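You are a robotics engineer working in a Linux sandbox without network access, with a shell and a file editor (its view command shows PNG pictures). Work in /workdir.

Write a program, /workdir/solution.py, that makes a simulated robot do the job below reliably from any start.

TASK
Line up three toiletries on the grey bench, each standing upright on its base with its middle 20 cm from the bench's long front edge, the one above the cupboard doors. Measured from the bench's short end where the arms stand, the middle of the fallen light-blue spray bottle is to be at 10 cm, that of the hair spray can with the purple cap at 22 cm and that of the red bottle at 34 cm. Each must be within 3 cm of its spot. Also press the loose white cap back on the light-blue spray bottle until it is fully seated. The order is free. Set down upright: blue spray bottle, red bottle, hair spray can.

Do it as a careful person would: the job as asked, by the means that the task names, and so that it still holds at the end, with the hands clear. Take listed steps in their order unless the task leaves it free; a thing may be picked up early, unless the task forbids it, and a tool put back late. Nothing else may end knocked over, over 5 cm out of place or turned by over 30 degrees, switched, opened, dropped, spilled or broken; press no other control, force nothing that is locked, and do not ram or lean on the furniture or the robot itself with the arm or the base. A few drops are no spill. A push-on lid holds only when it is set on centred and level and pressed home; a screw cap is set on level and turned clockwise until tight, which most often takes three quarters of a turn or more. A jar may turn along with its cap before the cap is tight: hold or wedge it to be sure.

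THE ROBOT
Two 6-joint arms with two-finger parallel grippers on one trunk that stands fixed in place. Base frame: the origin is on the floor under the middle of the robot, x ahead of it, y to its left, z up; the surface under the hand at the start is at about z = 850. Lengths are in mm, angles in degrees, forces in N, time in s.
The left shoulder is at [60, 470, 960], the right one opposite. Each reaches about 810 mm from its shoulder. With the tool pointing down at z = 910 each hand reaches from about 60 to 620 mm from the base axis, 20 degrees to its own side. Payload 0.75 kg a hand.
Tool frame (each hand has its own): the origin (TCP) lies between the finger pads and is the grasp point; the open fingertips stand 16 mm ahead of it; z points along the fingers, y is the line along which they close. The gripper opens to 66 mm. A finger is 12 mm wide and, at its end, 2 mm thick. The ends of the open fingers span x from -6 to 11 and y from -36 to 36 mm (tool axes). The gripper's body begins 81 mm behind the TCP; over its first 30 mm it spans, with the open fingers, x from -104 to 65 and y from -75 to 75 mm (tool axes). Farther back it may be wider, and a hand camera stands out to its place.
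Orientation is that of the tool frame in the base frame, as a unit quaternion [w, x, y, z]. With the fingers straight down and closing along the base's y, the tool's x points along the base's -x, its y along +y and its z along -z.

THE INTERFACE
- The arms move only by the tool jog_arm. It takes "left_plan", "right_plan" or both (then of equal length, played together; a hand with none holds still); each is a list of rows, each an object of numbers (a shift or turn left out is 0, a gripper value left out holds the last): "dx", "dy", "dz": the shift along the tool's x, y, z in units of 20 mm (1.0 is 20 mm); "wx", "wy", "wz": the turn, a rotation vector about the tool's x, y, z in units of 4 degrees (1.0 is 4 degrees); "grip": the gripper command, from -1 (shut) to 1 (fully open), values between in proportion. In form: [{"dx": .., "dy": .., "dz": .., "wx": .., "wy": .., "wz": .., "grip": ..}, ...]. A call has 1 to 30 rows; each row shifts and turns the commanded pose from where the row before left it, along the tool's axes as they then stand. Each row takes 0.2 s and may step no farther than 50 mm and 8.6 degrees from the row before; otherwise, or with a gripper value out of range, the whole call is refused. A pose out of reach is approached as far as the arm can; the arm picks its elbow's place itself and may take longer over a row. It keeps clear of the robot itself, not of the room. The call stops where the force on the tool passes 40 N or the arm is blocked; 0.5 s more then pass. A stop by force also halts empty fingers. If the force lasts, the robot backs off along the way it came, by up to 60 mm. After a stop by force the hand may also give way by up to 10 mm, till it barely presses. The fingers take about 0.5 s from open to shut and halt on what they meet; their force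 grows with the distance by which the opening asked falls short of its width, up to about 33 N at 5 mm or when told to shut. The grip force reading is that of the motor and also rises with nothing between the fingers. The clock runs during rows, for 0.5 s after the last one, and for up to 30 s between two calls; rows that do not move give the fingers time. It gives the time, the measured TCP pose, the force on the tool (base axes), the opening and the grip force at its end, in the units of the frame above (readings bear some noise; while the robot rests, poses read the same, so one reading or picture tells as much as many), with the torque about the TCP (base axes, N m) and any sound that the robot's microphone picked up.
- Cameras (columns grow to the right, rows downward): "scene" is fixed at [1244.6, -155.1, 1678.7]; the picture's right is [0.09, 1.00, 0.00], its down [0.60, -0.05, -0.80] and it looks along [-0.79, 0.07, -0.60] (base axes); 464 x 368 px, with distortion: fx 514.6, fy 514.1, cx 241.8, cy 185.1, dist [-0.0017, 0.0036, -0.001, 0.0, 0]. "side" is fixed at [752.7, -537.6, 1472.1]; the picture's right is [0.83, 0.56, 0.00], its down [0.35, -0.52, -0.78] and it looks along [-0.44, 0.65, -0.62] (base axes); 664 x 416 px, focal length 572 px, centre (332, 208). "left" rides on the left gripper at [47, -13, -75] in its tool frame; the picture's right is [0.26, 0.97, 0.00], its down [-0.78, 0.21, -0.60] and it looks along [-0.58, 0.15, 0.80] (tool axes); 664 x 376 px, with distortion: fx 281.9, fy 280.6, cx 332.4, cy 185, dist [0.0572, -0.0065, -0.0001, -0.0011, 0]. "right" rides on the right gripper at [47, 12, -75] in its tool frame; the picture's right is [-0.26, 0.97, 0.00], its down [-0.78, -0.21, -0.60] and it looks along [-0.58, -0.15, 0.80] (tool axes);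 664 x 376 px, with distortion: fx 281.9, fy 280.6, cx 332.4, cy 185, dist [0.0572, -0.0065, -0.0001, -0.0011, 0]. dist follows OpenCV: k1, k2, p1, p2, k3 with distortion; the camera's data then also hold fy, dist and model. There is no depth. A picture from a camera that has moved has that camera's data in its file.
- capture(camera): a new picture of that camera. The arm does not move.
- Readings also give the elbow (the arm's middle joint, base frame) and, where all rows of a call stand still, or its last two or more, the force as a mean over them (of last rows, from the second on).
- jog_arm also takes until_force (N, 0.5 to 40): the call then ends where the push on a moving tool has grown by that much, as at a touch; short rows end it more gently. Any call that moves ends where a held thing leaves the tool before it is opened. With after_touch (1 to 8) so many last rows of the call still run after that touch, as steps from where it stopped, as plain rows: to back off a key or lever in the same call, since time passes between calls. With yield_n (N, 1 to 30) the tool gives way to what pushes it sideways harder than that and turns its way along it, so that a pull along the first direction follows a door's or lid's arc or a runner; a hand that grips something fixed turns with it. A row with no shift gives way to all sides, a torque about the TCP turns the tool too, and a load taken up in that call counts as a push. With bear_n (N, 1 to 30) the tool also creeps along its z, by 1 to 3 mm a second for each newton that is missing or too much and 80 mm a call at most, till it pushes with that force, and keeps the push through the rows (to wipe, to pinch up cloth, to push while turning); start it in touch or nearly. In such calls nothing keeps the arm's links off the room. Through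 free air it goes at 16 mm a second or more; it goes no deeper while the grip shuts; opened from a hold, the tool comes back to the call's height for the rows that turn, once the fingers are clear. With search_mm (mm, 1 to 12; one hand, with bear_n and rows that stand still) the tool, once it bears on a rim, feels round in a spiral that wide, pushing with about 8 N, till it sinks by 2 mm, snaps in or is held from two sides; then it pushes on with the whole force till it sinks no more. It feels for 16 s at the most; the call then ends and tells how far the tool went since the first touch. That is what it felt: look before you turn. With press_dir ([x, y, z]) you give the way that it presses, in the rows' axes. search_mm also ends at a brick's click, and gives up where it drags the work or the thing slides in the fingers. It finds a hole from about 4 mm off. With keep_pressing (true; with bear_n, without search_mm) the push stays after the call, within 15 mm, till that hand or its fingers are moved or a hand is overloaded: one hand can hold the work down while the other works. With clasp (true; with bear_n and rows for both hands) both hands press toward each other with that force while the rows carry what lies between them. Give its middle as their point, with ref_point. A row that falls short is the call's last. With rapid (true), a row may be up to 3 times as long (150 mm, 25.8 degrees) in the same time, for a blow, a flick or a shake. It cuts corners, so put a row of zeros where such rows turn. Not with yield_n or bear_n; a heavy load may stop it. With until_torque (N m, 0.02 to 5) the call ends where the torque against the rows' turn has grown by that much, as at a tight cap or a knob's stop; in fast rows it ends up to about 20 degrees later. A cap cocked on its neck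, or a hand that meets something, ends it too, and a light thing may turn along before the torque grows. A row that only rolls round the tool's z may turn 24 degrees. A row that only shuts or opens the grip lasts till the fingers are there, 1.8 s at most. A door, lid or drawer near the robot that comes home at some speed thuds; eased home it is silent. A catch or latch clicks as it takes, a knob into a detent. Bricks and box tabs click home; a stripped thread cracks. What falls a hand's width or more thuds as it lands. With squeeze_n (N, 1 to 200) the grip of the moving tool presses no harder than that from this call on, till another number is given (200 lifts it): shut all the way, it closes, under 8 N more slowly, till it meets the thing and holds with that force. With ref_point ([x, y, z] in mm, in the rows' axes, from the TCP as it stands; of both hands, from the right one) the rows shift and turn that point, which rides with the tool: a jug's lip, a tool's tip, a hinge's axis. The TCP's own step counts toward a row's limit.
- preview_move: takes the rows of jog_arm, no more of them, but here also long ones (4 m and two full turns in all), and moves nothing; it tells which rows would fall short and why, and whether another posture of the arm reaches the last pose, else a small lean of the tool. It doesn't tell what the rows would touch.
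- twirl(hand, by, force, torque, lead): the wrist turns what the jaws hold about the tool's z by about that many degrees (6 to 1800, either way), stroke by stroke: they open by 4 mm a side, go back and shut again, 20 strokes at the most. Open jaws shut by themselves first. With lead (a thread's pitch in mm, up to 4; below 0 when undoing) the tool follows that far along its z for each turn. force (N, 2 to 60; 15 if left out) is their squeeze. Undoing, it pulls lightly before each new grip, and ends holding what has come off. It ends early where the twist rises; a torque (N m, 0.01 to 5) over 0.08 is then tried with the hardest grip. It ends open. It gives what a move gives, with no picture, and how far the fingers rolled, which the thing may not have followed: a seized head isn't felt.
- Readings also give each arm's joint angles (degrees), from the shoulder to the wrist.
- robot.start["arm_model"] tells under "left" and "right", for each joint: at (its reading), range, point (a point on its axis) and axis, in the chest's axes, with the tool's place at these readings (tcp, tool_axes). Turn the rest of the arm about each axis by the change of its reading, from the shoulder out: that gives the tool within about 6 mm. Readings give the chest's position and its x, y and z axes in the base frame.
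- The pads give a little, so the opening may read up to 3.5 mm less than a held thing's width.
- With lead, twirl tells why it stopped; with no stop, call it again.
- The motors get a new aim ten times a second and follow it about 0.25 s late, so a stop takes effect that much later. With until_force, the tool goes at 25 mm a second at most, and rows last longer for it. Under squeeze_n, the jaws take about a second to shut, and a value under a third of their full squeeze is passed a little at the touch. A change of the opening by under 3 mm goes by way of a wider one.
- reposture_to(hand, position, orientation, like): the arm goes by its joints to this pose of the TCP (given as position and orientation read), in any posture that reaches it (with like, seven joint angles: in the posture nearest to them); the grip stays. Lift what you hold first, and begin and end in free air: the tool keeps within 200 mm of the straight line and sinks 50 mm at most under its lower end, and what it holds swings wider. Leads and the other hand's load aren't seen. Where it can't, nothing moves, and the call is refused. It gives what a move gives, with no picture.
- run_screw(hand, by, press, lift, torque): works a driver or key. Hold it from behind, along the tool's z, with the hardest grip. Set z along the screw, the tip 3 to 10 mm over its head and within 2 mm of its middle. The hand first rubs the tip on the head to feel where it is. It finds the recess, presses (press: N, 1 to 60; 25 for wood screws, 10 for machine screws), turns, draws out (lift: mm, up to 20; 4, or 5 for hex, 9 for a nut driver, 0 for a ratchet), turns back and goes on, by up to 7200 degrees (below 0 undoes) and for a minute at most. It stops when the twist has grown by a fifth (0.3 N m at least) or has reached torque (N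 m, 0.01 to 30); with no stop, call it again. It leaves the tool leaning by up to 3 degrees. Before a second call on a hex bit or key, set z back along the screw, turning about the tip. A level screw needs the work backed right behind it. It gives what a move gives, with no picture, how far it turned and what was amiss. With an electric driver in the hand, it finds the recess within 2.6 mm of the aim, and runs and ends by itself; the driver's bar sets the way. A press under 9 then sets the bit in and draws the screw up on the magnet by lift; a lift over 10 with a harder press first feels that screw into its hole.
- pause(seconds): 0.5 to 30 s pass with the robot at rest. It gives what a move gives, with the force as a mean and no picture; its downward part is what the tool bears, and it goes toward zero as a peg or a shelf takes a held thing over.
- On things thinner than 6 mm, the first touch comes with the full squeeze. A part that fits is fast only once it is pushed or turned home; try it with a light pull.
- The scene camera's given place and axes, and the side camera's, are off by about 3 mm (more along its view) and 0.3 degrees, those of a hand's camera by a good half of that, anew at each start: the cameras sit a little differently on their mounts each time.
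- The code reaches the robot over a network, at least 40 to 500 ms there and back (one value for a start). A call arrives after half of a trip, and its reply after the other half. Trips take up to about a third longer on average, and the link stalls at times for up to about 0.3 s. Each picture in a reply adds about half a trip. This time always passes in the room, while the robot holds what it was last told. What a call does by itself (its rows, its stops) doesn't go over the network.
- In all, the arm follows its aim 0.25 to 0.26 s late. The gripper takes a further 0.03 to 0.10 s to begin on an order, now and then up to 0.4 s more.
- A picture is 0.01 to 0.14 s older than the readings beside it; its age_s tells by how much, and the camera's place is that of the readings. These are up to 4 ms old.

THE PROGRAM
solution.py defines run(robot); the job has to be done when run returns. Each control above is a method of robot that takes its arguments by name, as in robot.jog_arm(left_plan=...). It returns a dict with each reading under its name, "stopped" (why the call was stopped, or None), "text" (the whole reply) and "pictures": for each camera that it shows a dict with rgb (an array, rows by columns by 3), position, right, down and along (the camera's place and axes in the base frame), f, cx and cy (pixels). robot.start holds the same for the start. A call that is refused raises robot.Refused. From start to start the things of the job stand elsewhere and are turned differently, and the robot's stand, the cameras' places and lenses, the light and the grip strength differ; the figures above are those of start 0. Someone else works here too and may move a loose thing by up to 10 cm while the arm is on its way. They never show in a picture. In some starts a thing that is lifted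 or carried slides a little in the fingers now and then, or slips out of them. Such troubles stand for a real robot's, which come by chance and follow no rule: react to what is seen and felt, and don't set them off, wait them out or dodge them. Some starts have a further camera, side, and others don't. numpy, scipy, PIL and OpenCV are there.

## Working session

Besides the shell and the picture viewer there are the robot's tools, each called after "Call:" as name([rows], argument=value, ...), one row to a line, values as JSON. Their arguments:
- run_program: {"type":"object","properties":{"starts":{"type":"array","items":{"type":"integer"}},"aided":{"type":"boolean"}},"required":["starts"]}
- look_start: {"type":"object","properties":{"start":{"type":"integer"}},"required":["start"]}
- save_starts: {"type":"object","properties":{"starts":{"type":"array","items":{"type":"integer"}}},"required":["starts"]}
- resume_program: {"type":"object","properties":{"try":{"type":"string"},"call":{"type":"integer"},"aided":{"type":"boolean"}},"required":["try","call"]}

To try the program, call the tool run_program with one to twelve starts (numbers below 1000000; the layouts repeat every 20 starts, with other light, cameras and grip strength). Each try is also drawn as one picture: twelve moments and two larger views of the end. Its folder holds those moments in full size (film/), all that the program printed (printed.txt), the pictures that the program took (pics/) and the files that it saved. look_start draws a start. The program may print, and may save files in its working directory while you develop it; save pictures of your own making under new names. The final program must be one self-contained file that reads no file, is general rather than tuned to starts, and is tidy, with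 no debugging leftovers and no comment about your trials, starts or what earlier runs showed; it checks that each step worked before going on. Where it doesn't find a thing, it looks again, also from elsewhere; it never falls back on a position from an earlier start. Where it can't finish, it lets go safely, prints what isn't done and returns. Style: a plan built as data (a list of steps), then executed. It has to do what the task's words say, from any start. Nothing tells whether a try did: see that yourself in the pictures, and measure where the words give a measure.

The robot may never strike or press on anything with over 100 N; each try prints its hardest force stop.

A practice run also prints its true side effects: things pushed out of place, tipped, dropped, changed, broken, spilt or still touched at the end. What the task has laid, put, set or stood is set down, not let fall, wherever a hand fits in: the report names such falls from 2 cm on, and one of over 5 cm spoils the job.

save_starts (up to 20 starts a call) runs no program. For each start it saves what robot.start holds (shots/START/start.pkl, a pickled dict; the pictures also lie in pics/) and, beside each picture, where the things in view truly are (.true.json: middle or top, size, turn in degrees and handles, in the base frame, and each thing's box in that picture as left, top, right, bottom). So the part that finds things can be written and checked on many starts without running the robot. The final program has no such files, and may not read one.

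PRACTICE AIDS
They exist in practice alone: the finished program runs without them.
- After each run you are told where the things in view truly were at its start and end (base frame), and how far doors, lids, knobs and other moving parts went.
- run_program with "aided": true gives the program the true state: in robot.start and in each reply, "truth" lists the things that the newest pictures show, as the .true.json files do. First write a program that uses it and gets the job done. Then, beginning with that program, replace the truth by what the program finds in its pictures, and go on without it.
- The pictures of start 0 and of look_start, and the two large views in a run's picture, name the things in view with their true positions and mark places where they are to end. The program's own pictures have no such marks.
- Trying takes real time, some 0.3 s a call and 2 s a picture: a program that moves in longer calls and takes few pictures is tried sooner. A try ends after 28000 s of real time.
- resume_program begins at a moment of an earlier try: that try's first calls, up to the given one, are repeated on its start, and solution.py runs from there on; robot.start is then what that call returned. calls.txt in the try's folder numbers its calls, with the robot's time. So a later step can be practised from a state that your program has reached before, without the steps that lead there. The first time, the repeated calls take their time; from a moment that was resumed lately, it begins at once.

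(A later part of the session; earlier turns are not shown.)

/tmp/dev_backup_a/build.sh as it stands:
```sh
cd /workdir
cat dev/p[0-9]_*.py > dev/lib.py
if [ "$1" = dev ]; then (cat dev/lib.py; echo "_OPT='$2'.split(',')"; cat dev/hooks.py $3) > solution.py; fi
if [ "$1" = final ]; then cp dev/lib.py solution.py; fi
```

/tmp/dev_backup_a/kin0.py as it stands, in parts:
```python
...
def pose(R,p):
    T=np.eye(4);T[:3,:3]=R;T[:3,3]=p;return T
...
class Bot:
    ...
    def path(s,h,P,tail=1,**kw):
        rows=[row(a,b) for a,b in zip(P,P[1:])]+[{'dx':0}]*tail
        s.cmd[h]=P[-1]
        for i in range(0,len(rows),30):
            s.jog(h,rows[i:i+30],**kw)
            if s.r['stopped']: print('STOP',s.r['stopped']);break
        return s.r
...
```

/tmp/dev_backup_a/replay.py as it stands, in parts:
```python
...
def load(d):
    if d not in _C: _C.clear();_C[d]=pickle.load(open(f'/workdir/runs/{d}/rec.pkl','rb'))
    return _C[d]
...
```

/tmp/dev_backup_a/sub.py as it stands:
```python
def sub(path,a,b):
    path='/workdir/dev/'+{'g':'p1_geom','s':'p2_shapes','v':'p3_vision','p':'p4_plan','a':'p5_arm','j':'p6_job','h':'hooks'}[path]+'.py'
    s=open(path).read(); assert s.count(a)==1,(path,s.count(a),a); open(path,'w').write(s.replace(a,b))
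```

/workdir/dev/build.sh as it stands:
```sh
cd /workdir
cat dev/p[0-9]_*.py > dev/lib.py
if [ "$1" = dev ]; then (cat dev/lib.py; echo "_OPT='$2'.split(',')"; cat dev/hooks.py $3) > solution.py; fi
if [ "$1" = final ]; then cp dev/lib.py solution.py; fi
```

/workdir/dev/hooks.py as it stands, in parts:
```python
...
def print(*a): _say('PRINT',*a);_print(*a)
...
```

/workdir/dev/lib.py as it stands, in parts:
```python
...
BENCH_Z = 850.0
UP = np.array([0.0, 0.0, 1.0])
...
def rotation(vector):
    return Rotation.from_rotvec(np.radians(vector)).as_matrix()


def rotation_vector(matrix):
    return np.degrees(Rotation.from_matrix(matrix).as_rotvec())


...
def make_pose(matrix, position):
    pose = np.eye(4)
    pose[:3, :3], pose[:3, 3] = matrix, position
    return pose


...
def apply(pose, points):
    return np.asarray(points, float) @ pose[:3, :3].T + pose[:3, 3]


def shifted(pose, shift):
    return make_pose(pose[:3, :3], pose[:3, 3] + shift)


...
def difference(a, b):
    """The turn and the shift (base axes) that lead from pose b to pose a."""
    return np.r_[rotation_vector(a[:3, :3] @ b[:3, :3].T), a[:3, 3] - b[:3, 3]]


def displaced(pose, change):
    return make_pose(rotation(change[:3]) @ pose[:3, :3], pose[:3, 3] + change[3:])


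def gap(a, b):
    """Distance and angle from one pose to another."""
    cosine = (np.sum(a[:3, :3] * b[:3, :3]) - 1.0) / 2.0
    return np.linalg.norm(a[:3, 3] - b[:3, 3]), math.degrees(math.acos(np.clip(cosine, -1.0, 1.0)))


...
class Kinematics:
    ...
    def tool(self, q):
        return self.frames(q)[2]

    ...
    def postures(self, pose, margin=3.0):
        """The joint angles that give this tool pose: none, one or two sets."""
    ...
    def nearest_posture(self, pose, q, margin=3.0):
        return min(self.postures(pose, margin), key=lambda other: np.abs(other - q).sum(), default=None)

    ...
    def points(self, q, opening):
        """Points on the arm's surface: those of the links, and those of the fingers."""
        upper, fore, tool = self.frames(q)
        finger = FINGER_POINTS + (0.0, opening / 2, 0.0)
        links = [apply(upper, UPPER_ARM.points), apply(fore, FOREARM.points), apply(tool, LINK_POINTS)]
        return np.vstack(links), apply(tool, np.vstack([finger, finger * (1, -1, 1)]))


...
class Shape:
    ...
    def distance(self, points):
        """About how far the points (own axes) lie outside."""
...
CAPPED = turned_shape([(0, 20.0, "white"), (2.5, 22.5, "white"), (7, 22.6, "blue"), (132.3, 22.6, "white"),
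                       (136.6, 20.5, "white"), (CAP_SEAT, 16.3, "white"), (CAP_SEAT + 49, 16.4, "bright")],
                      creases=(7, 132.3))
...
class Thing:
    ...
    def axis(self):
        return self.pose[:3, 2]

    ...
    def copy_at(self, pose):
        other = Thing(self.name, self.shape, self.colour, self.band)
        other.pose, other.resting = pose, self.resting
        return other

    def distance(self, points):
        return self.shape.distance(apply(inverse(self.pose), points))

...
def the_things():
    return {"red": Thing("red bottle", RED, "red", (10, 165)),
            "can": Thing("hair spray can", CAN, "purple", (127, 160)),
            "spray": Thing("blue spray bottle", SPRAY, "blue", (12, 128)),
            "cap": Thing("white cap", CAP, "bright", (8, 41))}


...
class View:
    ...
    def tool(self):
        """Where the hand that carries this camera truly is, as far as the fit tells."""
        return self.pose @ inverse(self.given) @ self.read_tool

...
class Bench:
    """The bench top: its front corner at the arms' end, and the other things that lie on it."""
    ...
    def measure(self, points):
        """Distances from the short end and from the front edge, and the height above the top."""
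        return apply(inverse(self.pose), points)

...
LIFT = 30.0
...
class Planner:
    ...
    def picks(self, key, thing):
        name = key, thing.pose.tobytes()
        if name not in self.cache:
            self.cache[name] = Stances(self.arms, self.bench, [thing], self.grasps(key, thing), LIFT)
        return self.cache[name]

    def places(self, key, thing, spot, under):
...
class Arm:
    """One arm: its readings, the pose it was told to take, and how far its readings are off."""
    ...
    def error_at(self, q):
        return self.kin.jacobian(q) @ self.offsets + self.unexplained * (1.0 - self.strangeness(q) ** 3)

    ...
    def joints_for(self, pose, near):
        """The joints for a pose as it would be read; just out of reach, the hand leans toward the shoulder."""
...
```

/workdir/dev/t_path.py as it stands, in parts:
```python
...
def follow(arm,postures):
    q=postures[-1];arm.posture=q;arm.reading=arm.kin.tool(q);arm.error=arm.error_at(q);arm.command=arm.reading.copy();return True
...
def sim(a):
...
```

View /tmp/m355.png

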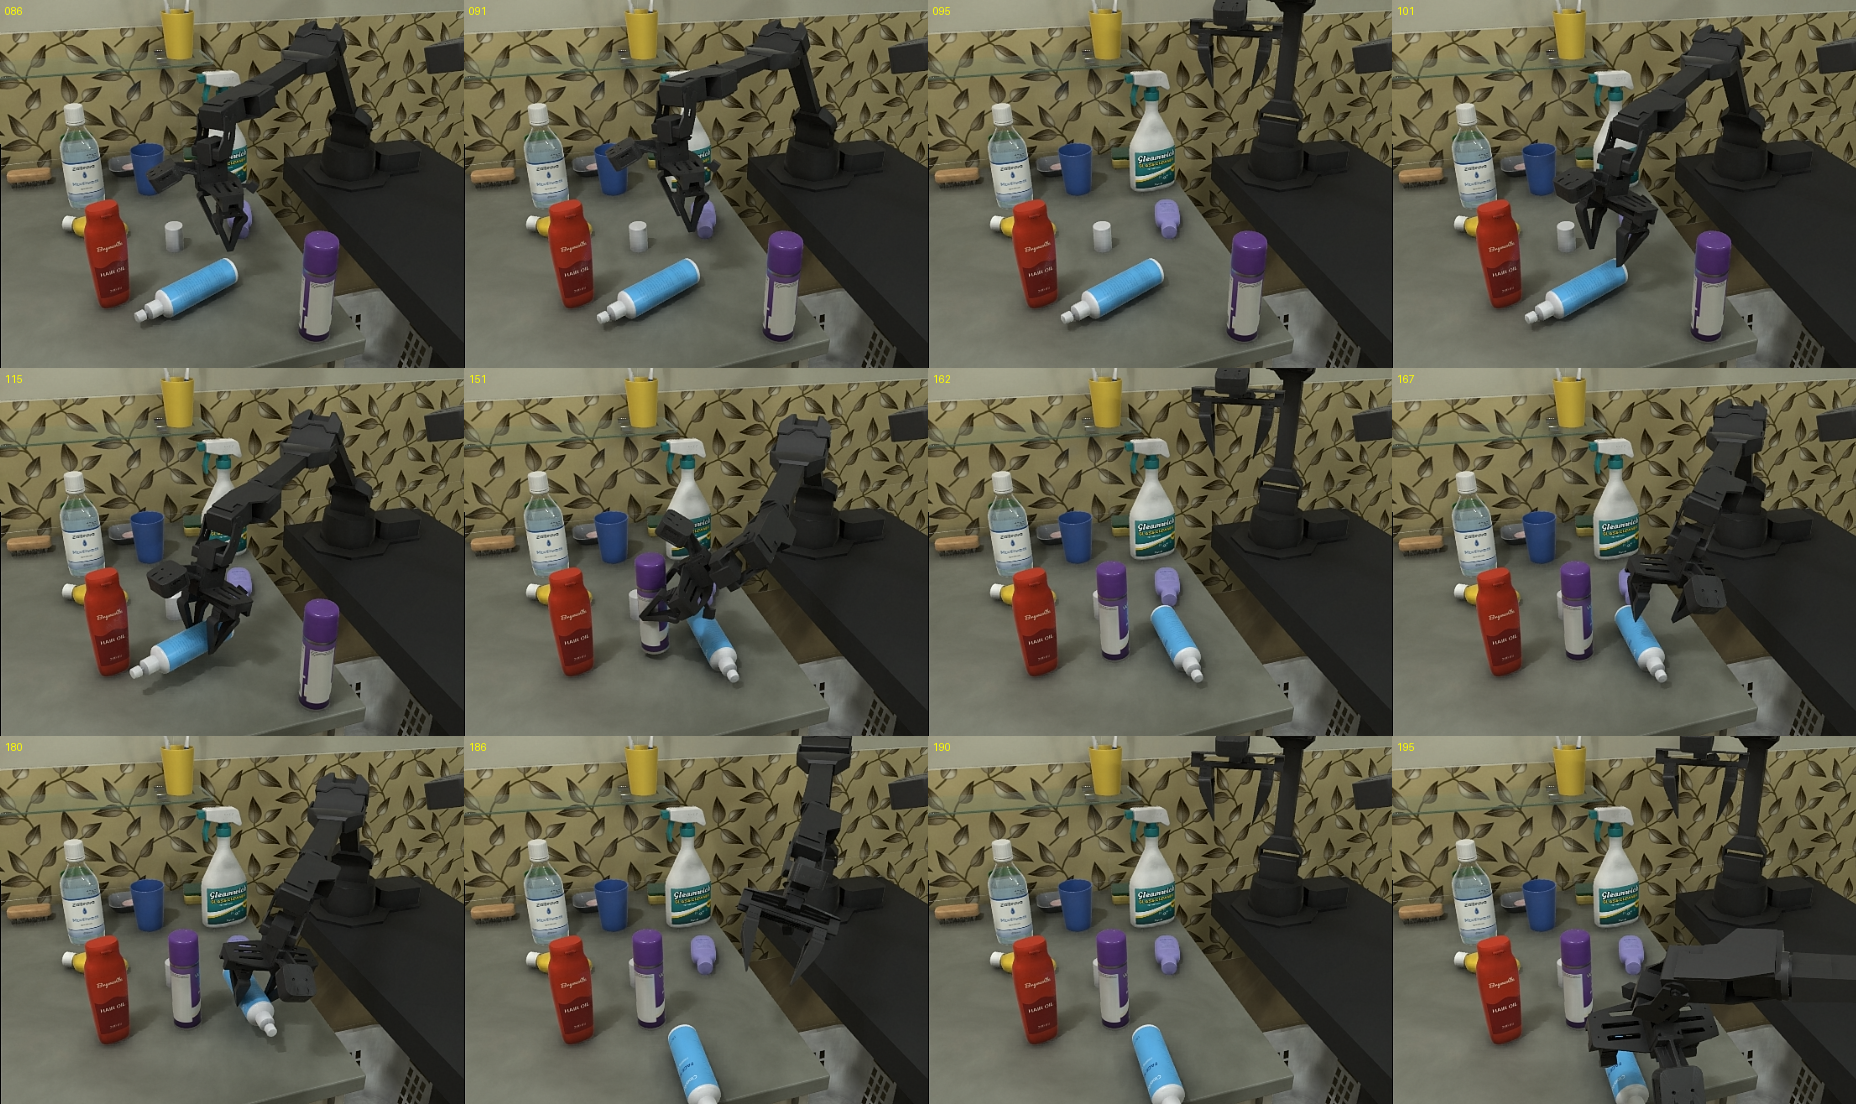

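```bash
cd /workdir && cp solution.py dev/final_v1.py && cat dev/hooks.py | head -120; cat dev/t_path.py; ls runs | tail -70 | tr '\n' ' '
```

```text
# ================================================================ DEV HOOKS
import re as _re, pickle as _pk, time as _tm, copy as _cp, traceback as _tb, sys as _sys
np.set_printoptions(precision=1, suppress=True, linewidth=200)
_TN={'spray':('face mist bottle','face mist spray button',81.0),'can':('hair spray can','lid',77.0),'red':('hair oil bottle','hair oil flip lid',81.5),'cap':('spray cap',None,24.5)}
class _Rec:
    def __init__(s,robot):
        s.r=robot;s.start=dict(robot.start)
        if 'noside' in _OPT: s.start['pictures']={k:v for k,v in robot.start['pictures'].items() if k!='side'}
        s.Refused=robot.Refused;s.log=[];s.truth={};s.n=0;s.take(robot.start);s.snaps=[]
    def take(s,r):
        T=r.get('truth') or []
        if isinstance(T,dict): T=T.get('things',[])
        for k,(a,b,h) in _TN.items():
            A=[t for t in T if t['name']==a]
            if not A: continue
            c=np.array(A[0]['centre'],float);B=[np.array(t['centre'],float) for t in T if t['name']==b and np.linalg.norm(np.array(t['centre'])-c)<110]
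            s.truth[k]=dict(c=c,axis=unit(B[0]-c) if B else None,yaw=A[0]['yaw'],tilt=A[0]['tilt'],h=h,n=s.n)
    def __getattr__(s,name):
        def call(**kw):
            r=getattr(s.r,name)(**kw);s.n+=1
            if name=='capture': s.take(r)
            if 'deaf' in _OPT: r=dict(r,heard=None)
            s.log.append((name,kw,r))
            if name!='capture':
                h='left' if 'left_plan' in kw or kw.get('hand')=='left' else 'right'
                extra=[l for l in r['text'].split('\n') if not l.startswith(('clock','left_','right_','chest','left joints','right joints','truth','stops so far'))]
                o={k:v for k,v in kw.items() if 'plan' not in k and k!='press_dir'}
                if name!='jog_arm': o={}
                if extra or o or "'grip': -1" in str(kw) or name!='jog_arm': _say('  call',s.n,name[:3],o,'pos',np.array(r[h+'_position']),'F',np.array(r[h+'_force']),'open',r[h+'_opening'],r[h+'_grip_force'],' / '.join(extra)[:300])
            return r
        return call
_LOG=[]
def _say(*a): _LOG.append(_re.sub(r'(?<=\S)  +',' ',' '.join(str(x) for x in a)).replace('[ ','['))
def _err(job,keys=None):
    out=''
    for k,t in job.things.items():
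        T=job.robot.truth.get(k)
        if t.pose is None or T is None or (keys and k not in keys): continue
        out+=' | %s %s'%(k,t.at(T['h'])-T['c'])
        if not (t.resting and t.upright): out+=' ax%s/%s t%s'%(np.degrees(t.axis).round(0),None if T['axis'] is None else np.degrees(T['axis']).round(0),T['tilt'])
        elif T['tilt']: out+=' TILT%s'%T['tilt']
        if k=='red': out+=' yaw%.0f'%((heading(t.pose[:3,0])-T['yaw']+90)%180-90)
    return out
def _wrap(name,brief=False):
    f=getattr(Job,name)
    def g(job,*a,**k):
        t0=_tm.process_time();n0=job.robot.n
        if not brief: _say('>',name,*[tuple(x) for x in a if isinstance(x,Move)],'call',n0)
        else:
            st={h:{q:v for q,v in vars(m).items() if q not in('robot','kin','held')} for h,m in job.arms.items()}
            job.robot.snaps.append(_cp.deepcopy(dict(name=name,n=n0,arms=st,held={h:next((k for k,t in job.things.items() if t is m.held),None) for h,m in job.arms.items()},things={k:(t.pose,t.resting,t.shape is CAPPED) for k,t in job.things.items()},cams=job.camera_poses,args=[x.hand if isinstance(x,Arm) else next((k for k,t in job.things.items() if t is x),None) for x in a])))
        ret=None
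        try:
            ret=f(job,*a,**k);return ret
        finally:
            if brief:
                arm=next((x for x in a if isinstance(x,Arm)),None);th=next((x for x in a if isinstance(x,Thing)),None) or (arm and arm.held)
                keys=[k for k,t in job.things.items() if t is th]+(['spray'] if 'bottle' in name else [])
                _say(' ',name,n0,'' if ret is None or ret is True or (isinstance(ret,list) and not ret) else 'RET %s'%ret,'' if 'undist' in name else _err(job,keys),'' if arm is None else 'err %s'%arm.error,'' if arm is None or arm.held is None else 'inhand %s ax %s'%(arm.in_hand[:3,3],np.degrees(arm.in_hand[:3,2])))
                if 'find' in name: _say('    errs',{h:m.error for h,m in job.arms.items()},'bench',job.bench and (job.bench.pose[:2,3],round(heading(job.bench.pose[:3,0]),1)))
            elif name=='pick' and job.transfer: _say('  transfer',job.transfer.hand,'cost %.1f'%job.transfer.cost,'pitch %.0f h %.0f'%(-np.degrees(np.arcsin(job.transfer.grasp[2,2])),job.transfer.grasp[2,3]))
    setattr(Job,name,g)
for _n in ('pick','set_down','press_on','check_cap','check_place','clear_hands','put_back','push_home'):
    if hasattr(Job,_n): _wrap(_n)
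if 'weak' in _OPT: SEATING_FORCES=(2.0,)
for _n in [n for n in vars(Job) if n.startswith(('sight','bottle_c','locate','find_things','check_undisturbed','measure','glance'))]: _wrap(_n,True)
def _wrap_arm(name):
    f=getattr(Arm,name)
    def g(arm,tool,*a,**k):
        t0=_tm.process_time();n0=arm.robot.n
        try: return f(arm,tool,*a,**k)
        finally: _say('   ',name,n0+1,'+%d'%(arm.robot.n-n0),'miss',difference(arm.tool,tool),*(('%.1fs'%(_tm.process_time()-t0),'q',arm.posture.round(0)) if name=='travel' else ()))
    setattr(Arm,name,g)
_wrap_arm('travel');_wrap_arm('slide')
_run=run;_print=print
def print(*a): _say('PRINT',*a);_print(*a)
def run(robot):
    rec=_Rec(robot)
    try: _run(rec)
    except Exception:
        _say(_tb.format_exc());_print(_tb.format_exc()[-600:])
    open('log.txt','w').write('\n'.join(_LOG)+'\n')
    for name,kw,r in rec.log:
        for p in r.get('pictures',{}).values(): p['rgb']=cv2.imencode('.png',np.asarray(p['rgb']))[1]
    _pk.dump(dict(start=rec.start,log=rec.log,snaps=rec.snaps),open('rec.pkl','wb'))
from t_rand import *
import lib,copy
def follow(arm,postures):
    q=postures[-1];arm.posture=q;arm.reading=arm.kin.tool(q);arm.error=arm.error_at(q);arm.command=arm.reading.copy();return True
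Arm.follow=follow;Arm.friction=lambda *a:np.zeros(6);USED=[];_fp=lib.find_path
def fp(n,j,c):
    r=_fp(n,j,c)
    if r is not None and c<1: USED.append(c)
    return r
lib.find_path=fp
def put(arm,tool,near):
    q=arm.joints_for(tool,near);q=arm.joints_for(displaced(tool,-arm.error_at(q)),q);follow(arm,[q])
def sim(a):
    th,P,B=scene(*a);rng=np.random.default_rng(a[1]+999)
    B=copy.copy(B);B.pose=shifted(B.pose,np.r_[rng.normal(0,3,2),0]);AR={h:copy.copy(m) for h,m in P.arms.items()};P=Planner(AR,B)
    for t in th.values(): t.pose=shifted(t.pose,np.r_[rng.normal(0,2,2),0])
    for m in AR.values():
        m.offsets=rng.normal(0,1,6)*Arm.JOINT_DOUBT*(.6,.4,.5,1,1,1);follow(m,[m.posture])
        if hasattr(m,'dead_ends'): m.dead_ends=[]
    job=Job.__new__(Job);job.arms=AR;job.things=th;job.bench=B;job.parked={};n=0
    for st in P.plan(th):
        if st.action!='pick': continue
        mv=st.move;t=job.transfer=P.transfer(th,mv)
        if t is None: return a,n,'none '+mv.thing
        arm=AR[t.hand];thing=th[mv.thing];job.parked={}
        try:
            ph='pick';n+=1;arm.travel(backed_off(thing.pose@t.grasp,68),job.obstacles(arm),like=t.posture)
            ph='lift';put(arm,shifted(thing.pose@t.grasp,LIFT*UP),t.posture);arm.held=thing;arm.in_hand=inverse(t.grasp);arm.opening=2*thing.shape.thin
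            ph='carry';n+=1;arm.travel(shifted(t.target@t.grasp,(CAP_HOVER+6 if mv.spot is None else LIFT)*UP),job.obstacles(arm),like=t.end_posture)
            ph='down';put(arm,t.target@t.grasp,t.end_posture)
            put(arm,backed_off(t.target@t.grasp),t.end_posture);arm.held=None;arm.opening=66;thing.pose=t.target
            if mv.spot is None: del th['cap'];th['spray'].shape=CAPPED
            ph='park';n+=1;job.park(arm,LOOKOUTS[0])
        except Setback as e: return a,n,f'{ph} {mv.thing} c{t.cost:.0f} {e}'
    u=USED[:];USED.clear();return a,n,("narrow %s"%u if u else None)
if __name__=='__main__':
    N=int(sys.argv[1])
    for kind in sys.argv[2:]:
        with Pool(2) as Q: res=Q.map(sim,[(kind,i) for i in range(N)],1)
        print(kind,'travels',sum(r[1] for r in res),'failed',sum(r[2] is not None for r in res),'of',N)
        for r in [r for r in res if r[2]][:14]: print('   ',r[0][1],r[0][1]%20,r[2],flush=True)
011_start49 012_start1 012_start10 012_start12 012_start15 012_start3 012_start6 013_start0 013_start1 013_start10 013_start12 013_start3 013_start4 013_start7 013_start8 014_start51 014_start52 014_start53 014_start54 014_start55 015_start56 015_start57 015_start58 015_start59 015_start60 015_start61 015_start62 015_start63 015_start64 015_start65 015_start66 015_start67 016_start61 016_start68 016_start69 016_start70 016_start71 016_start72 016_start73 016_start74 016_start75 016_start76 016_start78 017_start115 017_start75 017_start95 018_start200 018_start201 018_start202 018_start203 018_start204 018_start205 018_start206 018_start207 018_start208 018_start209 018_start210 018_start211 019_start212 019_start213 019_start214 019_start215 019_start216 019_start217 019_start218 019_start219 019_start326 019_start333 019_start349 019_start355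 
```

```bash
cd /workdir && for n in 181 182 183 184 185 186 187 188 189 190; do for f in runs/019_start355/pics/${n}_*.json; do [ -f $f ] && python3 -c "
import json,sys
d=json.load(open('$f')); print('$f'.split('/')[-1], [round(v) for v in d['position']], [round(v,2) for v in d['along']])"; done; done; ls runs/019_start355/pics | grep png | sed -n 178,192p; ls runs/019_start355/film
```

```text
181_side.json [884, -512, 1386] [-0.62, 0.59, -0.52]
182_left.json [262, 273, 1223] [0.43, -0.54, -0.73]
186_scene.json [667, 564, 1386] [-0.27, -0.85, -0.45]
187_side.json [884, -512, 1386] [-0.62, 0.59, -0.52]
188_left.json [262, 273, 1223] [0.43, -0.54, -0.73]
190_scene.json [667, 564, 1386] [-0.27, -0.85, -0.45]
00_0s.png
01_39s.png
02_57s.png
03_94s.png
04_113s.png
05_159s.png
06_191s.png
07_241s.png
08_274s.png
09_331s.png
10_361s.png
11_395s.png
```

```bash
cd /workdir && cat dev/t_rand.py; grep -n "def judge" -A10 dev/p5_arm.py; grep -n "def shortfall" -A4 dev/*.py | head; cat dev/sub.py
```

```text
from util import *
from multiprocessing import Pool
import functools
@functools.lru_cache(None)
def setup(s):
    r=pickle.load(open(f'/workdir/shots/{s}/start.pkl','rb'));T=truth(s);x0,y0=T['bench front']['top'][0]-780,T['bench front']['top'][1]+128
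    th=truethings(T);V=[mkview(r,c) for c in('scene','side')]
    for v in V: fit([v],list(th.values()),doubts=[np.array([.02,.02,.03,.04,.04,.03])]*4)
    th=truethings(T);B=Bench((x0,y0),0);B.find_clutter(V,list(th.values()))
    class Rb: start=r
    AR={h:Arm(Rb,h) for h in('right','left')}
    for h,a in AR.items():
        p,y,pi=LOOKOUTS[0][h];a.posture=a.kin.nearest_posture(make_pose(aim(y,pi),p),EASY_POSTURE)
    return T,B,AR
def scene(kind,seed):
    rng=np.random.default_rng(seed);s=seed%20;T,B,AR=setup(s);th=truethings(T);P=Planner(AR,B)
    def scatter(k,lo,hi):
        t=th[k];m=t.middle
        for _ in range(1000):
            a=rng.uniform(0,6.283);p=t.lying(*(m[:2]+rng.uniform(lo,hi)*np.array([np.cos(a),np.sin(a)])),rng.uniform(0,360))
            pts=apply(p,t.shape.hull);c=B.measure(t.copy_at(p).middle)
            if min(o.distance(pts).min() for o in th.values() if o is not t)>4 and B.distance(pts).min()>8 and min(c[:2])>35: break
        t.pose=p
    if 'r' in kind: th['red'].pose=th['red'].standing(*P.goal('red')[:2],rng.uniform(-30,30))
    if 'b' in kind: scatter('spray',40,105)
    if 'C' in kind: scatter('can',60,130)
    if 'R' in kind: scatter('red',60,130)
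    if 'K' in kind: scatter('cap',20,90)
    return th,P,B
def one(a):
    th,P,B=scene(*a);desc=' '.join('%s(%d,%d,%d)'%(k,*B.measure(t.middle)[:2],heading(t.axis)) for k,t in th.items() if not t.upright)
    t0=time.process_time();out='';worst=0;n=0
    for rounds in range(4):
        steps=P.plan(th)
        if not steps: break
        out+=' //'*bool(rounds)
        for st in steps:
            if st.action!='pick':continue
            st=st.move;t=P.transfer(th,st);worst=max(worst,t.cost);n+=1
            out+=' | %s%s %s c%.0f'%(st.thing,'' if st.spot is None or st.thing in SPOTS and np.allclose(st.spot,P.goal(st.thing)) else '@'+'L'*st.lying,t.hand[0],t.cost)
            if st.spot is None: del th['cap']
            else: th[st.thing]=th[st.thing].copy_at(t.target)
    done=all(P.in_place(k,t) for k,t in th.items())
    return a,done,worst,n,time.process_time()-t0,desc+out
if __name__=='__main__':
    N=int(sys.argv[1])
    for kind in sys.argv[2:]:
        with Pool(2) as Q: res=Q.map(one,[(kind,i) for i in range(N)],1)
        print(kind,'done',sum(r[1] for r in res),'of',N,'worst cost pct',np.percentile([r[2] for r in res],[50,75,90]).round(),'moves',np.mean([r[3] for r in res]),'time',np.percentile([r[4] for r in res],[50,100]).round(1))
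        for r in [r for r in res if not r[1]][:12]: print('   ',r[0][1],r[5],flush=True)
201:        def judge(postures):
202-            points = np.array([np.vstack([*self.kin.points(q, self.opening), apply(self.kin.tool(q), load)])
203-                               for q in postures + self.offsets])
204-            flat = points.reshape(-1, 3)
205-            gaps = [flat[:, 2] - BENCH_Z + 16.0] + [obstacle.distance(flat) for obstacle in obstacles]
206-            rooms = np.min(gaps, axis=0).reshape(len(points), -1).min(axis=1)
207-            drop = points[:, -len(load):, 2].min(axis=1) - BENCH_Z if len(load) else 0.0
208-            stretch = shortfall(postures[:, 2], 45.0, 12.0)
209-            return rooms, shortfall(rooms, 45.0, 9.0) + stretch + 2.0 * ramp(drop, 40.0, 80.0)
210-
211-        goal = self.joints_for(tool, self.posture if like is None else like)
dev/final_v1.py:902:def shortfall(value, enough, scale):
dev/final_v1.py-903-    return (np.maximum(enough - value, 0.0) / scale) ** 2
dev/final_v1.py-904-
dev/final_v1.py-905-
dev/final_v1.py-906-class Stances:
--
dev/lib.py:902:def shortfall(value, enough, scale):
dev/lib.py-903-    return (np.maximum(enough - value, 0.0) / scale) ** 2
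dev/lib.py-904-
dev/lib.py-905-
def sub(path,a,b):
    path='/workdir/dev/'+{'g':'p1_geom','s':'p2_shapes','v':'p3_vision','p':'p4_plan','a':'p5_arm','j':'p6_job','h':'hooks'}[path]+'.py'
    s=open(path).read(); assert s.count(a)==1,(path,s.count(a),a); open(path,'w').write(s.replace(a,b))
```

```bash
cd /workdir/dev && cat > t_edge.py <<'EOF'
"""How near the bench's edges, and how high, does the carried load go?"""
import t_path
from t_path import *
REC=[]
_follow=Arm.follow
def follow2(arm,postures):
    if arm.held:
        t=arm.held;tr=[]
        for q in [arm.posture]+list(postures):
            c=t.copy_at(arm.kin.tool(q+arm.offsets)@arm.in_hand)
            m=CUR['B'].measure(c.middle);low=apply(c.pose,t.shape.hull)[:,2].min()-BENCH_Z
            tr.append((m[0],m[1],low))
        tr=np.array(tr);edge=tr[:,:2].min(axis=1)
        REC.append((t.name.split()[0],arm.hand[0],len(tr),edge.min(),min(edge[0],edge[-1]),tr[:,2].max(),np.mean(tr[:,2]>50)))
    return _follow(arm,postures)
Arm.follow=follow2;CUR={}
_scene=t_path.scene
def scene2(*a):
    r=_scene(*a);CUR['B']=r[2];return r
t_path.scene=scene2
def go(a):
    REC.clear();r=sim(a);return r,REC[:]
if __name__=='__main__':
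    N=int(sys.argv[1])
    for kind in sys.argv[2:]:
        with Pool(2) as Q: res=Q.map(go,[(kind,i) for i in range(N)],1)
        print(kind,'failed',[(r[0][1],r[2]) for r,_ in res if r[2]])
        for name in('blue','hair','red','white'):
            R=np.array([x[2:] for _,rec in res for x in rec if x[0]==name])
            if len(R): print('  ',name,len(R),'rows',R[:,0].mean().round(1),'edge min pct(0,10,25,50)',np.percentile(R[:,1],[0,10,25,50]).round(),'excursion(50,90,100)',np.percentile(R[:,2]-R[:,1],[50,90,100]).round(),'top(50,90,100)',np.percentile(R[:,3],[50,90,100]).round(),'share>50: %.3f'%R[:,4].mean(),flush=True)
        print('   worst',sorted((round(x[3]),round(x[4]),x[0],x[1],r[0][1]) for r,rec in res for x in rec if x[4]-x[3]>20)[:14])
EOF
export OMP_NUM_THREADS=1; cd .. && bash dev/build.sh && cd dev && time python3 t_edge.py 20 n rb
```

```text
n failed []
   blue 20 rows 35.1 edge min pct(0,10,25,50) [-45.  26.  50.  88.] excursion(50,90,100) [ 13.  72. 141.] top(50,90,100) [ 89. 347. 358.] share>50: 0.305
   hair 27 rows 12.0 edge min pct(0,10,25,50) [29. 32. 43. 59.] excursion(50,90,100) [ 0.  0. 32.] top(50,90,100) [ 33.  63. 335.] share>50: 0.074
   red 21 rows 12.9 edge min pct(0,10,25,50) [26. 42. 47. 66.] excursion(50,90,100) [ 0. 16. 49.] top(50,90,100) [35. 48. 93.] share>50: 0.024
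   white 32 rows 16.5 edge min pct(0,10,25,50) [ 84.  85.  95. 102.] excursion(50,90,100) [ 0. 12. 13.] top(50,90,100) [231. 245. 245.] share>50: 0.604
   worst [(-45, 95, 'blue', 'r', 11), (-11, 99, 'blue', 'r', 9), (26, 48, 'red', 'r', 1), (30, 98, 'blue', 'r', 12), (31, 97, 'blue', 'r', 17), (45, 96, 'blue', 'r', 16), (51, 97, 'blue', 'r', 8), (60, 92, 'hair', 'r', 6), (61, 101, 'blue', 'r', 3), (64, 97, 'blue', 'r', 4), (66, 115, 'red', 'r', 19), (72, 99, 'blue', 'r', 6)]
rb failed [(2, 'narrow [0.8]')]
   blue 23 rows 30.3 edge min pct(0,10,25,50) [-17.   7.  25.  92.] excursion(50,90,100) [ 11.  78. 120.] top(50,90,100) [ 47. 293. 362.] share>50: 0.183
   hair 22 rows 11.8 edge min pct(0,10,25,50) [ 7. 31. 37. 64.] excursion(50,90,100) [ 0.  0. 23.] top(50,90,100) [ 32.  47. 112.] share>50: 0.057
   red 2 rows 14.5 edge min pct(0,10,25,50) [196. 197. 197. 198.] excursion(50,90,100) [0. 0. 0.] top(50,90,100) [ 84. 117. 125.] share>50: 0.235
   white 29 rows 18.1 edge min pct(0,10,25,50) [ 7. 54. 85. 89.] excursion(50,90,100) [10. 33. 57.] top(50,90,100) [231. 244. 249.] share>50: 0.662
   worst [(-17, 103, 'blue', 'r', 0), (-13, 98, 'blue', 'r', 12), (4, 82, 'blue', 'r', 11), (7, 29, 'hair', 'r', 10), (7, 64, 'white', 'r', 7), (14, 60, 'white', 'r', 5), (16, 60, 'blue', 'r', 4), (20, 97, 'blue', 'r', 8), (22, 99, 'blue', 'r', 9), (28, 100, 'blue', 'r', 3), (31, 64, 'white', 'r', 7), (32, 97, 'blue', 'r', 17), (42, 98, 'blue', 'r', 15), (68, 103, 'blue', 'r', 19)]
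real	5m0.264s
user	7m59.091s
sys	0m2.784s
```

```bash
cd /workdir/dev && cat > t_carry_make.py <<'EOF'
import t_path
from t_path import *
import pickle
REC=[];CUR={}
_travel=Arm.travel
def travel(arm,tool,obstacles,like=None,step=30.0):
    if arm.held:
        B=[o for o in obstacles if isinstance(o,Bench)][0]
        other=[o for o in obstacles if isinstance(o,Arm)][0]
        st=lambda m:dict(hand=m.hand,posture=m.posture.copy(),offsets=m.offsets.copy(),opening=m.opening)
        key=lambda t:[k for k,v in the_things().items() if v.name==t.name][0]
        REC.append(dict(arm=st(arm),other=st(other),held=key(arm.held),in_hand=arm.in_hand.copy(),tool=tool,like=like,bench=(B.pose.copy(),B.clutter_distance),
            things={key(t):(t.pose.copy(),t.shape is CAPPED) for t in obstacles if isinstance(t,Thing)},case=CUR['a']))
    goal=arm.joints_for(tool,arm.posture if like is None else like)
    goal=arm.joints_for(displaced(tool,-arm.error_at(goal)),goal)
    follow(arm,[goal])
Arm.travel=travel
def go(a):
    CUR['a']=a;REC.clear();sim(a);return REC[:]
if __name__=='__main__':
    with Pool(2) as Q: res=Q.map(go,[('n',i) for i in range(40)]+[('rb',i) for i in range(30)]+[('b',i) for i in range(30,40)],1)
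    pickle.dump([x for r in res for x in r],open('carries.pkl','wb'));print(sum(map(len,res)))
EOF
export OMP_NUM_THREADS=1; time python3 t_carry_make.py
```

```text
366
real	4m24.475s
user	8m39.566s
sys	0m1.845s
```

```bash
cd /workdir/dev && cat > t_carry.py <<'EOF'
"""Plan the saved carries; report height, nearness to the edges and clearance."""
from t_rand import *
import lib,pickle,copy
C=pickle.load(open('/workdir/dev/carries.pkl','rb'))
R0=pickle.load(open('/workdir/shots/0/start.pkl','rb'))
class Rb: start=R0
def mkarm(s):
    m=Arm(Rb,s['hand']);m.offsets=s['offsets'];m.opening=s['opening'];m.posture=s['posture'];m.reading=m.kin.tool(m.posture);m.error=m.error_at(m.posture);m.command=m.reading.copy();return m
PATH=[]
def follow(arm,postures):
    PATH.extend([arm.posture]+list(postures));q=postures[-1];arm.posture=q;arm.reading=arm.kin.tool(q);arm.error=arm.error_at(q);return True
Arm.follow=follow;Arm.friction=lambda *a:np.zeros(6)
def load(i):
    c=C[i];arm,other=mkarm(c['arm']),mkarm(c['other']);th=the_things()
    B=Bench((0,0),0);B.pose,B.clutter_distance=c['bench']
    obs=[]
    for k,(p,cp) in c['things'].items():
        th[k].pose=p
        if cp: th[k].shape=CAPPED
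        obs.append(th[k])
    arm.held=th[c['held']];arm.in_hand=c['in_hand'];arm.held.pose=arm.tool@arm.in_hand
    return c,arm,other,obs,B
def plan(i):
    c,arm,other,obs,B=load(i);PATH.clear();t0=time.process_time();t=arm.held
    try:
        if 'bench' in Arm.travel.__code__.co_varnames: arm.travel(c['tool'],obs+[other,B],like=c['like'],step=22.0,bench=B)
        else: arm.travel(c['tool'],obs+[other,B],like=c['like'],step=22.0)
    except Setback as e: return None
    dt=time.process_time()-t0;tr=[]
    for q in PATH:
        q=q+arm.offsets;cc=t.copy_at(arm.kin.tool(q)@arm.in_hand);m=B.measure(cc.middle);h=apply(cc.pose,t.shape.hull)
        pts=np.vstack([*arm.kin.points(q,arm.opening),h])
        tr.append((m[0],m[1],h[:,2].min()-BENCH_Z,min(o.distance(pts).min() for o in obs+[other,B]),pts[:,2].min()-BENCH_Z,cc.axis[2],*q))
    return np.array(tr),dt
def summary(i):
    r=plan(i)
    if r is None: return None
    tr,dt=r;e=tr[:,:2].min(axis=1)
    return (len(tr),e.min(),min(e[0],e[-1])-e.min(),tr[:,2].max(),np.mean(tr[:,2]>60),tr[:,3].min(),min(tr[0,3],tr[-1,3],45)-min(tr[:,3].min(),45),tr[:,4].min(),dt)
if __name__=='__main__':
    tag=sys.argv[1]
    for key in sys.argv[2:]:
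        ids=[i for i,c in enumerate(C) if c['held']==key]
        with Pool(2) as Q: res=Q.map(summary,ids,1)
        pickle.dump(dict(zip(ids,res)),open(f'/tmp/carry_{tag}_{key}.pkl','wb'))
        R=np.array([r for r in res if r]);P=lambda k,p:np.percentile(R[:,k],p).round().astype(int).tolist()
        print(key,len(R),'of',len(ids),'rows %.1f'%R[:,0].mean(),'edge',P(1,[0,10,25,50]),'excursion',P(2,[75,90,100]),'top',P(3,[50,75,90,100]),'share high %.3f'%R[:,4].mean(),'room',P(5,[0,10,25,50]),'room lost',P(6,[50,90,100]),'low',P(7,[0,10,50]),'time',P(8,[50,90,100]),flush=True)
EOF
export OMP_NUM_THREADS=1; time python3 t_carry.py base spray can red cap; python3 - <<'EOF'
import pickle,sys
sys.path.insert(0,'/workdir/dev')
C=pickle.load(open('/workdir/dev/carries.pkl','rb'))
r=pickle.load(open('/tmp/carry_base_spray.pkl','rb'))
for i,v in r.items():
    if v and (v[3]>120 or v[1]<30): print(i,C[i]['case'],C[i]['arm']['hand'],[round(float(x),1) for x in v],C[i]['arm']['posture'].round(),C[i]['like'].round())
EOF
```

```text
spray 88 of 88 rows 43.0 edge [-70, -10, 34, 91] excursion [62, 110, 170] top [52, 111, 346, 401] share high 0.231 room [3, 17, 21, 28] room lost [0, 12, 19] low [13, 20, 27] time [0, 1, 1]
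can 104 of 104 rows 14.2 edge [-12, 32, 37, 60] excursion [0, 0, 48] top [34, 38, 78, 335] share high 0.058 room [15, 26, 36, 38] room lost [0, 3, 13] low [24, 27, 30] time [0, 0, 0]
red 57 of 57 rows 17.8 edge [-39, 24, 44, 60] excursion [7, 40, 125] top [39, 46, 64, 435] share high 0.041 room [10, 20, 22, 28] room lost [0, 0, 9] low [15, 22, 30] time [0, 0, 1]
cap 117 of 117 rows 21.6 edge [3, 86, 88, 100] excursion [12, 14, 57] top [231, 232, 244, 249] share high 0.628 room [15, 17, 19, 19] room lost [0, 0, 3] low [26, 29, 30] time [0, 0, 0]
48 ('n', 9) right [68.0, -9.6, 109.9, 232.9, 0.8, 30.5, 0.0, 30.0, 0.8] [42. 49. 43.  9. 82. 41.] [ 68.  36. 101.  74. -76. -40.]
56 ('n', 11) right [63.0, -40.4, 140.8, 35.4, 0.0, 26.0, 15.7, 24.3, 0.8] [45. 40. 60. -1. 85. 42.] [ 73.  29. 117.  76. -81. -33.]
62 ('n', 12) right [66.0, 31.9, 68.2, 357.8, 0.9, 27.9, 12.0, 30.0, 1.3] [46. 39. 61. -7. 85. 49.] [ 73.  29. 117.  76. -81. -33.]
71 ('n', 14) right [57.0, 100.2, 0.0, 313.7, 0.9, 19.4, 12.4, 30.1, 0.8] [48. 44. 52.  3. 85. 49.] [ 56.  23. 130.  13. -64.  -6.]
82 ('n', 16) right [67.0, 42.5, 57.7, 345.9, 0.6, 16.4, 10.8, 30.0, 1.3] [47. 43. 55.  1. 81. 48.] [ 75.  34. 106.  78. -80. -39.]
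87 ('n', 17) right [62.0, 33.3, 66.8, 358.3, 0.9, 29.2, 9.4, 30.0, 1.2] [46. 39. 61. -6. 85. 46.] [ 73.  29. 116.  76. -81. -33.]
132 ('n', 26) right [68.0, 71.5, 29.0, 401.2, 0.9, 26.6, 0.0, 26.5, 0.9] [42. 48. 42. 10. 82. 43.] [ 69.  36. 101.  74. -76. -40.]
141 ('n', 28) right [67.0, -9.9, 110.0, 234.2, 0.7, 18.8, 6.4, 30.0, 1.0] [46. 43. 54.  0. 85. 49.] [ 75.  35. 104.  78. -80. -40.]
147 ('n', 29) right [46.0, 12.5, 88.2, 90.2, 0.2, 25.0, 0.0, 23.6, 0.5] [41. 45. 49. 17. 77. 38.] [ 68.  37. 101.  74. -75. -41.]
161 ('n', 32) right [81.0, -10.0, 110.1, 314.7, 0.8, 18.7, 18.9, 29.7, 1.1] [46. 39. 62. -3. 83. 45.] [ 73.  29. 117.  76. -81. -33.]
182 ('n', 36) right [64.0, 41.4, 58.6, 347.6, 0.6, 19.5, 7.7, 29.3, 1.3] [47. 43. 53.  1. 83. 50.] [ 75.  35. 105.  78. -80. -39.]
192 ('n', 38) right [68.0, -10.2, 110.3, 231.9, 0.8, 16.2, 15.0, 30.0, 1.1] [46. 43. 55.  0. 84. 42.] [ 74.  34. 106.  78. -80. -39.]
197 ('n', 39) right [74.0, 29.4, 70.7, 354.6, 0.9, 36.4, 0.3, 29.6, 1.2] [45. 39. 61. -5. 84. 46.] [ 73.  29. 118.  75. -80. -32.]
200 ('rb', 0) right [49.0, -18.9, 119.1, 80.4, 0.3, 26.3, 11.2, 13.3, 0.8] [46. 40. 58.  0. 79. 40.] [ 68.  24. 128.  57. -74. -23.]
212 ('rb', 3) right [52.0, 23.6, 76.6, 42.0, 0.0, 31.9, 0.0, 24.6, 0.1] [  58.   36.   70.  -24.   61. -144.] [ 66.  11. 124.  81. -45. -50.]
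215 ('rb', 4) right [41.0, 18.9, 44.4, 40.0, 0.0, 36.8, 0.0, 22.9, 0.1] [56. 38. 65. -5. 90. 33.] [ 71.  24. 117.  69. -61. -37.]
230 ('rb', 8) right [55.0, 23.5, 76.8, 361.6, 0.8, 11.7, 0.0, 29.9, 0.6] [ 43.  38.  62.   1.  60. 113.] [ 57.  19. 130.  15. -50.  -8.]
234 ('rb', 9) right [52.0, 22.7, 77.6, 90.6, 0.2, 29.5, 5.5, 30.0, 0.4] [  42.   47.   47.   -2.   74. -115.] [ 68.  33. 101.  81. -67. -46.]
241 ('rb', 11) right [42.0, 9.5, 77.7, 45.1, 0.0, 41.0, 0.0, 24.3, 0.2] [50. 34. 72.  5. 87. 36.] [ 69.  18. 127.  65. -62. -31.]
244 ('rb', 12) right [66.0, -10.8, 110.9, 210.3, 0.7, 16.7, 5.7, 28.0, 1.0] [ 42.  38.  62.  -8.  77. -19.] [ 73.  29. 117.  76. -81. -33.]
251 ('rb', 14) right [64.0, 100.2, 0.0, 348.5, 0.8, 16.7, 2.6, 30.0, 0.8] [45. 41. 58.  3. 69. 93.] [ 56.  23. 130.  13. -64.  -6.]
254 ('rb', 15) right [55.0, 39.9, 60.1, 314.0, 0.7, 20.9, 11.8, 24.9, 1.1] [45. 42. 55.  5. 76. 54.] [ 66.  31. 113.  70. -76. -34.]
276 ('rb', 20) right [68.0, 97.4, 2.9, 285.7, 0.8, 25.6, 1.0, 28.6, 1.1] [  49.   29.   79.   -3.   71. -141.] [ 69.  24. 127.  57. -74. -23.]
288 ('rb', 23) right [46.0, -11.5, 111.5, 45.6, 0.0, 32.5, 0.0, 25.5, 0.1] [  56.   43.   58.  -24.   70. -103.] [ 66.  11. 124.  81. -45. -50.]
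304 ('rb', 27) right [43.0, -23.9, 124.1, 35.4, 0.0, 30.0, 0.0, 23.0, 0.2] [ 49.  38.  62.  -2.  81. -68.] [ 73.  29. 117.  76. -81. -33.]
313 ('rb', 29) right [60.0, -9.8, 110.5, 313.3, 0.6, 28.2, 0.0, 29.5, 0.5] [ 41.  49.  43.  -7.  82. -25.] [ 68.  37. 101.  74. -75. -41.]
317 ('b', 30) right [50.0, -26.1, 126.1, 91.0, 0.2, 32.9, 9.5, 18.5, 0.8] [ 49.  37.  64.   0.  78. -96.] [ 73.  29. 117.  76. -81. -33.]
327 ('b', 32) right [54.0, 47.2, 52.9, 348.1, 0.8, 16.1, 0.6, 30.0, 0.9] [ 45.  40.  60.   2.  65. -92.] [ 69.  27. 127.  57. -75. -22.]
352 ('b', 37) right [53.0, 94.8, 5.7, 346.4, 0.8, 18.0, 13.7, 30.2, 0.7] [  42.   38.   63.   -5.   67. -137.] [ 61.  14. 135.  39. -54. -19.]
358 ('b', 38) right [68.0, -70.0, 170.0, 133.8, 0.7, 18.1, 0.0, 30.0, 0.7] [  49.   42.   60.  -28.   85. -112.] [ 72.  26. 103. 100. -61. -58.]
364 ('b', 39) right [47.0, -20.8, 106.4, 44.7, 0.0, 34.0, 0.0, 27.1, 0.1] [ 55.  32.  73. -12.  86.  10.] [ 72.  23. 118.  82. -71. -39.]
real	0m39.553s
user	1m16.706s
sys	0m0.818s
```

```bash
cd /workdir/dev && python3 - <<'EOF'
import pickle
r=pickle.load(open('/workdir/shots/0/start.pkl','rb'))
print(r['arm_model']['right']['range'])
EOF
sed -n '/^class Stances/,/def room/p' p4_plan.py; cp -r /workdir/dev /tmp/dev_v1_backup 2>/dev/null
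```

```text
[[-175.0, 175.0], [-104.0, 70.0], [0.0, 0.0], [2.0, 178.0], [-175.0, 175.0], [-105.0, 126.0], [-175.0, 175.0]]
class Stances:
    """Many tool poses at one place, each with a cost for reach and for nearness to things."""

    def __init__(self, arms, bench, own, tools, rise):
        """tools: (hand, tool pose, cost, label). The hand has to back off from each and to rise by rise."""
        hands, self.tools, labels, postures, costs, points = [], [], [], [], [], [np.empty((0, 3))]
        for hand, tool, cost, label in tools:
            arm, idle = arms[hand].kin, [other for name, other in arms.items() if name != hand]
            around = [backed_off(tool), shifted(tool, rise * UP)]
            spare = min(arm.spare_reach(pose) for pose in [tool] + around)
            if spare < 8.0:
                continue
            for q in arm.postures(tool, 6.0):
                near = [arm.nearest_posture(pose, q, 5.0) for pose in around]
                if any(other is None or np.abs(other - q).max() > 40 for other in near):
                    continue
                links, fingers = arm.points(q, FULL_OPENING)
                swept = np.vstack([links, fingers, *arm.points(near[0], FULL_OPENING)])
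                room = min(*(body.distance(swept).min() for body in [bench, *idle]), links[:, 2].min() - BENCH_Z + 8.0,
                           min(thing.distance(links).min() for thing in own) + 15.0)
                if room < 12.0:
                    continue
                joint_room = min(np.minimum(p - arm.limits[:, 0], arm.limits[:, 1] - p).min() for p in [q] + near)
                failures = sum(np.abs(np.array(near) - end).max(axis=1).min() < 14.0 for end in arms[hand].dead_ends)
                costs.append(cost + 15.0 * failures + shortfall(room, 36.0, 9.0) + shortfall(spare, 45.0, 12.0)
                             + shortfall(joint_room, 20.0, 8.0) + shortfall(abs(q[4]), 25.0, 9.0)
                             + shortfall(-abs(q[3]), -100.0, 30.0) + shortfall(-q[1], -54.0, 4.0))
                for column, value in zip((hands, self.tools, labels, postures, points),
                                         (hand, tool, label, q, swept[swept[:, 2] < BENCH_Z + 230.0])):
                    column.append(value)
        self.hands, self.base_costs, self.rooms = np.array(hands, str), np.array(costs), {}
        self.labels, self.postures = np.reshape(labels, (-1, 2)), np.reshape(postures, (-1, 6))
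        self.points = np.vstack(points).astype(np.float32)
        self.owners = np.repeat(np.arange(len(costs)), [len(some) for some in points[1:]])

    def room(self, thing):
```

```bash
cd /workdir/dev && python3 - <<'EOF'
from sub import sub
sub('g','''def straight_line(a, b, step_mm, step_deg):
    """Poses from a (left out) to b."""
    distance, angle = gap(a, b)
    count = max(1, math.ceil(max(distance / step_mm, angle / step_deg)))
    turn = rotation_vector(a[:3, :3].T @ b[:3, :3])
    return [make_pose(a[:3, :3] @ rotation(t * turn), (1 - t) * a[:3, 3] + t * b[:3, 3])
            for t in np.arange(1, count + 1) / count]
''','''def part_way(a, b, share):
    return displaced(a, share * difference(b, a))


def straight_line(a, b, step_mm, step_deg):
    """Poses from a (left out) to b."""
    distance, angle = gap(a, b)
    count = max(1, math.ceil(max(distance / step_mm, angle / step_deg)))
    return [part_way(a, b, share) for share in np.arange(1, count + 1) / count]
''')
sub('p','''            swing = np.abs(picks.postures[i] - places.postures[j])[:, [3, 5]].max(axis=1)
            self.cache[name] = i, j, (swing / 90.0) ** 2, yaws
''','''            start, end = picks.postures[i], places.postures[j]
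            swing = np.abs(start - end)[:, [3, 5]].max(axis=1)
            flips = start[:, 4] * end[:, 4] < 0  # going through the straight wrist swings the load wide
            self.cache[name] = i, j, (swing / 90.0) ** 2 + 3.0 * flips, yaws
''')
sub('a','''        level = BENCH_Z + LIFT + 5 - apply(tool, load)[:, 2].min() if len(load) else 0.0
        shifts = [rise * UP + pull * inward for rise, pull in ((level, 0), (60, 30), (130, 40), (220, 80))]
        shifts += [np.append(chance.normal(0.0, 60.0, 2), rise) for rise in (level, level, level, level, 80.0, 160.0)]
        if share in (0.0, 1.0):
            shifts += [rise * UP - back * tool[:3, 2] for rise in (0, 50, 120) for back in (50, 110)] + [50 * UP]
        nodes += [kin.nearest_posture(shifted(tool, shift), q) for shift in shifts]
''','''        shifts = [rise * UP + pull * inward for rise, pull in ((60, 30), (130, 40), (220, 80))]
        shifts += [np.append(chance.normal(0.0, 60.0, 2), rise) for rise in (80.0, 160.0)]
        if share in (0.0, 1.0):
            shifts += [rise * UP - back * tool[:3, 2] for rise in (0, 50, 120) for back in (50, 110)] + [50 * UP]
        poses = [shifted(tool, shift) for shift in shifts]
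        for pose in [tool] + [part_way(kin.tool(start), kin.tool(goal), share)] * bool(len(load)):
            level = BENCH_Z + LIFT + 5 - apply(pose, load)[:, 2].min() if len(load) else 0.0
            poses += [shifted(pose, np.append(chance.normal(0.0, spread, 2), level)) for spread in (0, 60, 60, 60, 60)]
        nodes += [kin.nearest_posture(pose, q) for pose in poses]
''')
EOF
cd .. && bash dev/build.sh && cd dev && export OMP_NUM_THREADS=1 && cp carries.pkl carries_v1.pkl && python3 t_carry.py w1 spray && time python3 t_carry_make.py && python3 t_carry.py f1 spray can red cap
```

```text
spray 88 of 88 rows 42.3 edge [-58, -29, 23, 98] excursion [76, 129, 158] top [41, 91, 219, 399] share high 0.138 room [3, 17, 20, 27] room lost [0, 14, 24] low [2, 16, 25] time [0, 2, 3]
369
spray 90 of 90 rows 34.1 edge [-37, 15, 67, 100] excursion [33, 85, 137] top [39, 46, 117, 245] share high 0.061 room [3, 18, 25, 30] room lost [0, 7, 18] low [13, 18, 25] time [0, 1, 1]
can 105 of 105 rows 13.7 edge [11, 32, 37, 60] excursion [0, 0, 37] top [33, 37, 47, 114] share high 0.044 room [15, 25, 37, 38] room lost [0, 7, 22] low [23, 25, 30] time [0, 0, 0]
red 57 of 57 rows 17.6 edge [-13, 35, 45, 61] excursion [0, 27, 73] top [38, 43, 48, 126] share high 0.028 room [10, 20, 22, 28] room lost [0, 2, 13] low [18, 22, 30] time [0, 0, 2]
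cap 117 of 117 rows 21.3 edge [14, 87, 89, 100] excursion [11, 13, 46] top [231, 241, 245, 276] share high 0.619 room [15, 17, 19, 19] room lost [0, 0, 5] low [27, 29, 30] time [0, 0, 0]
real	4m56.950s
user	9m43.694s
sys	0m2.479s
```

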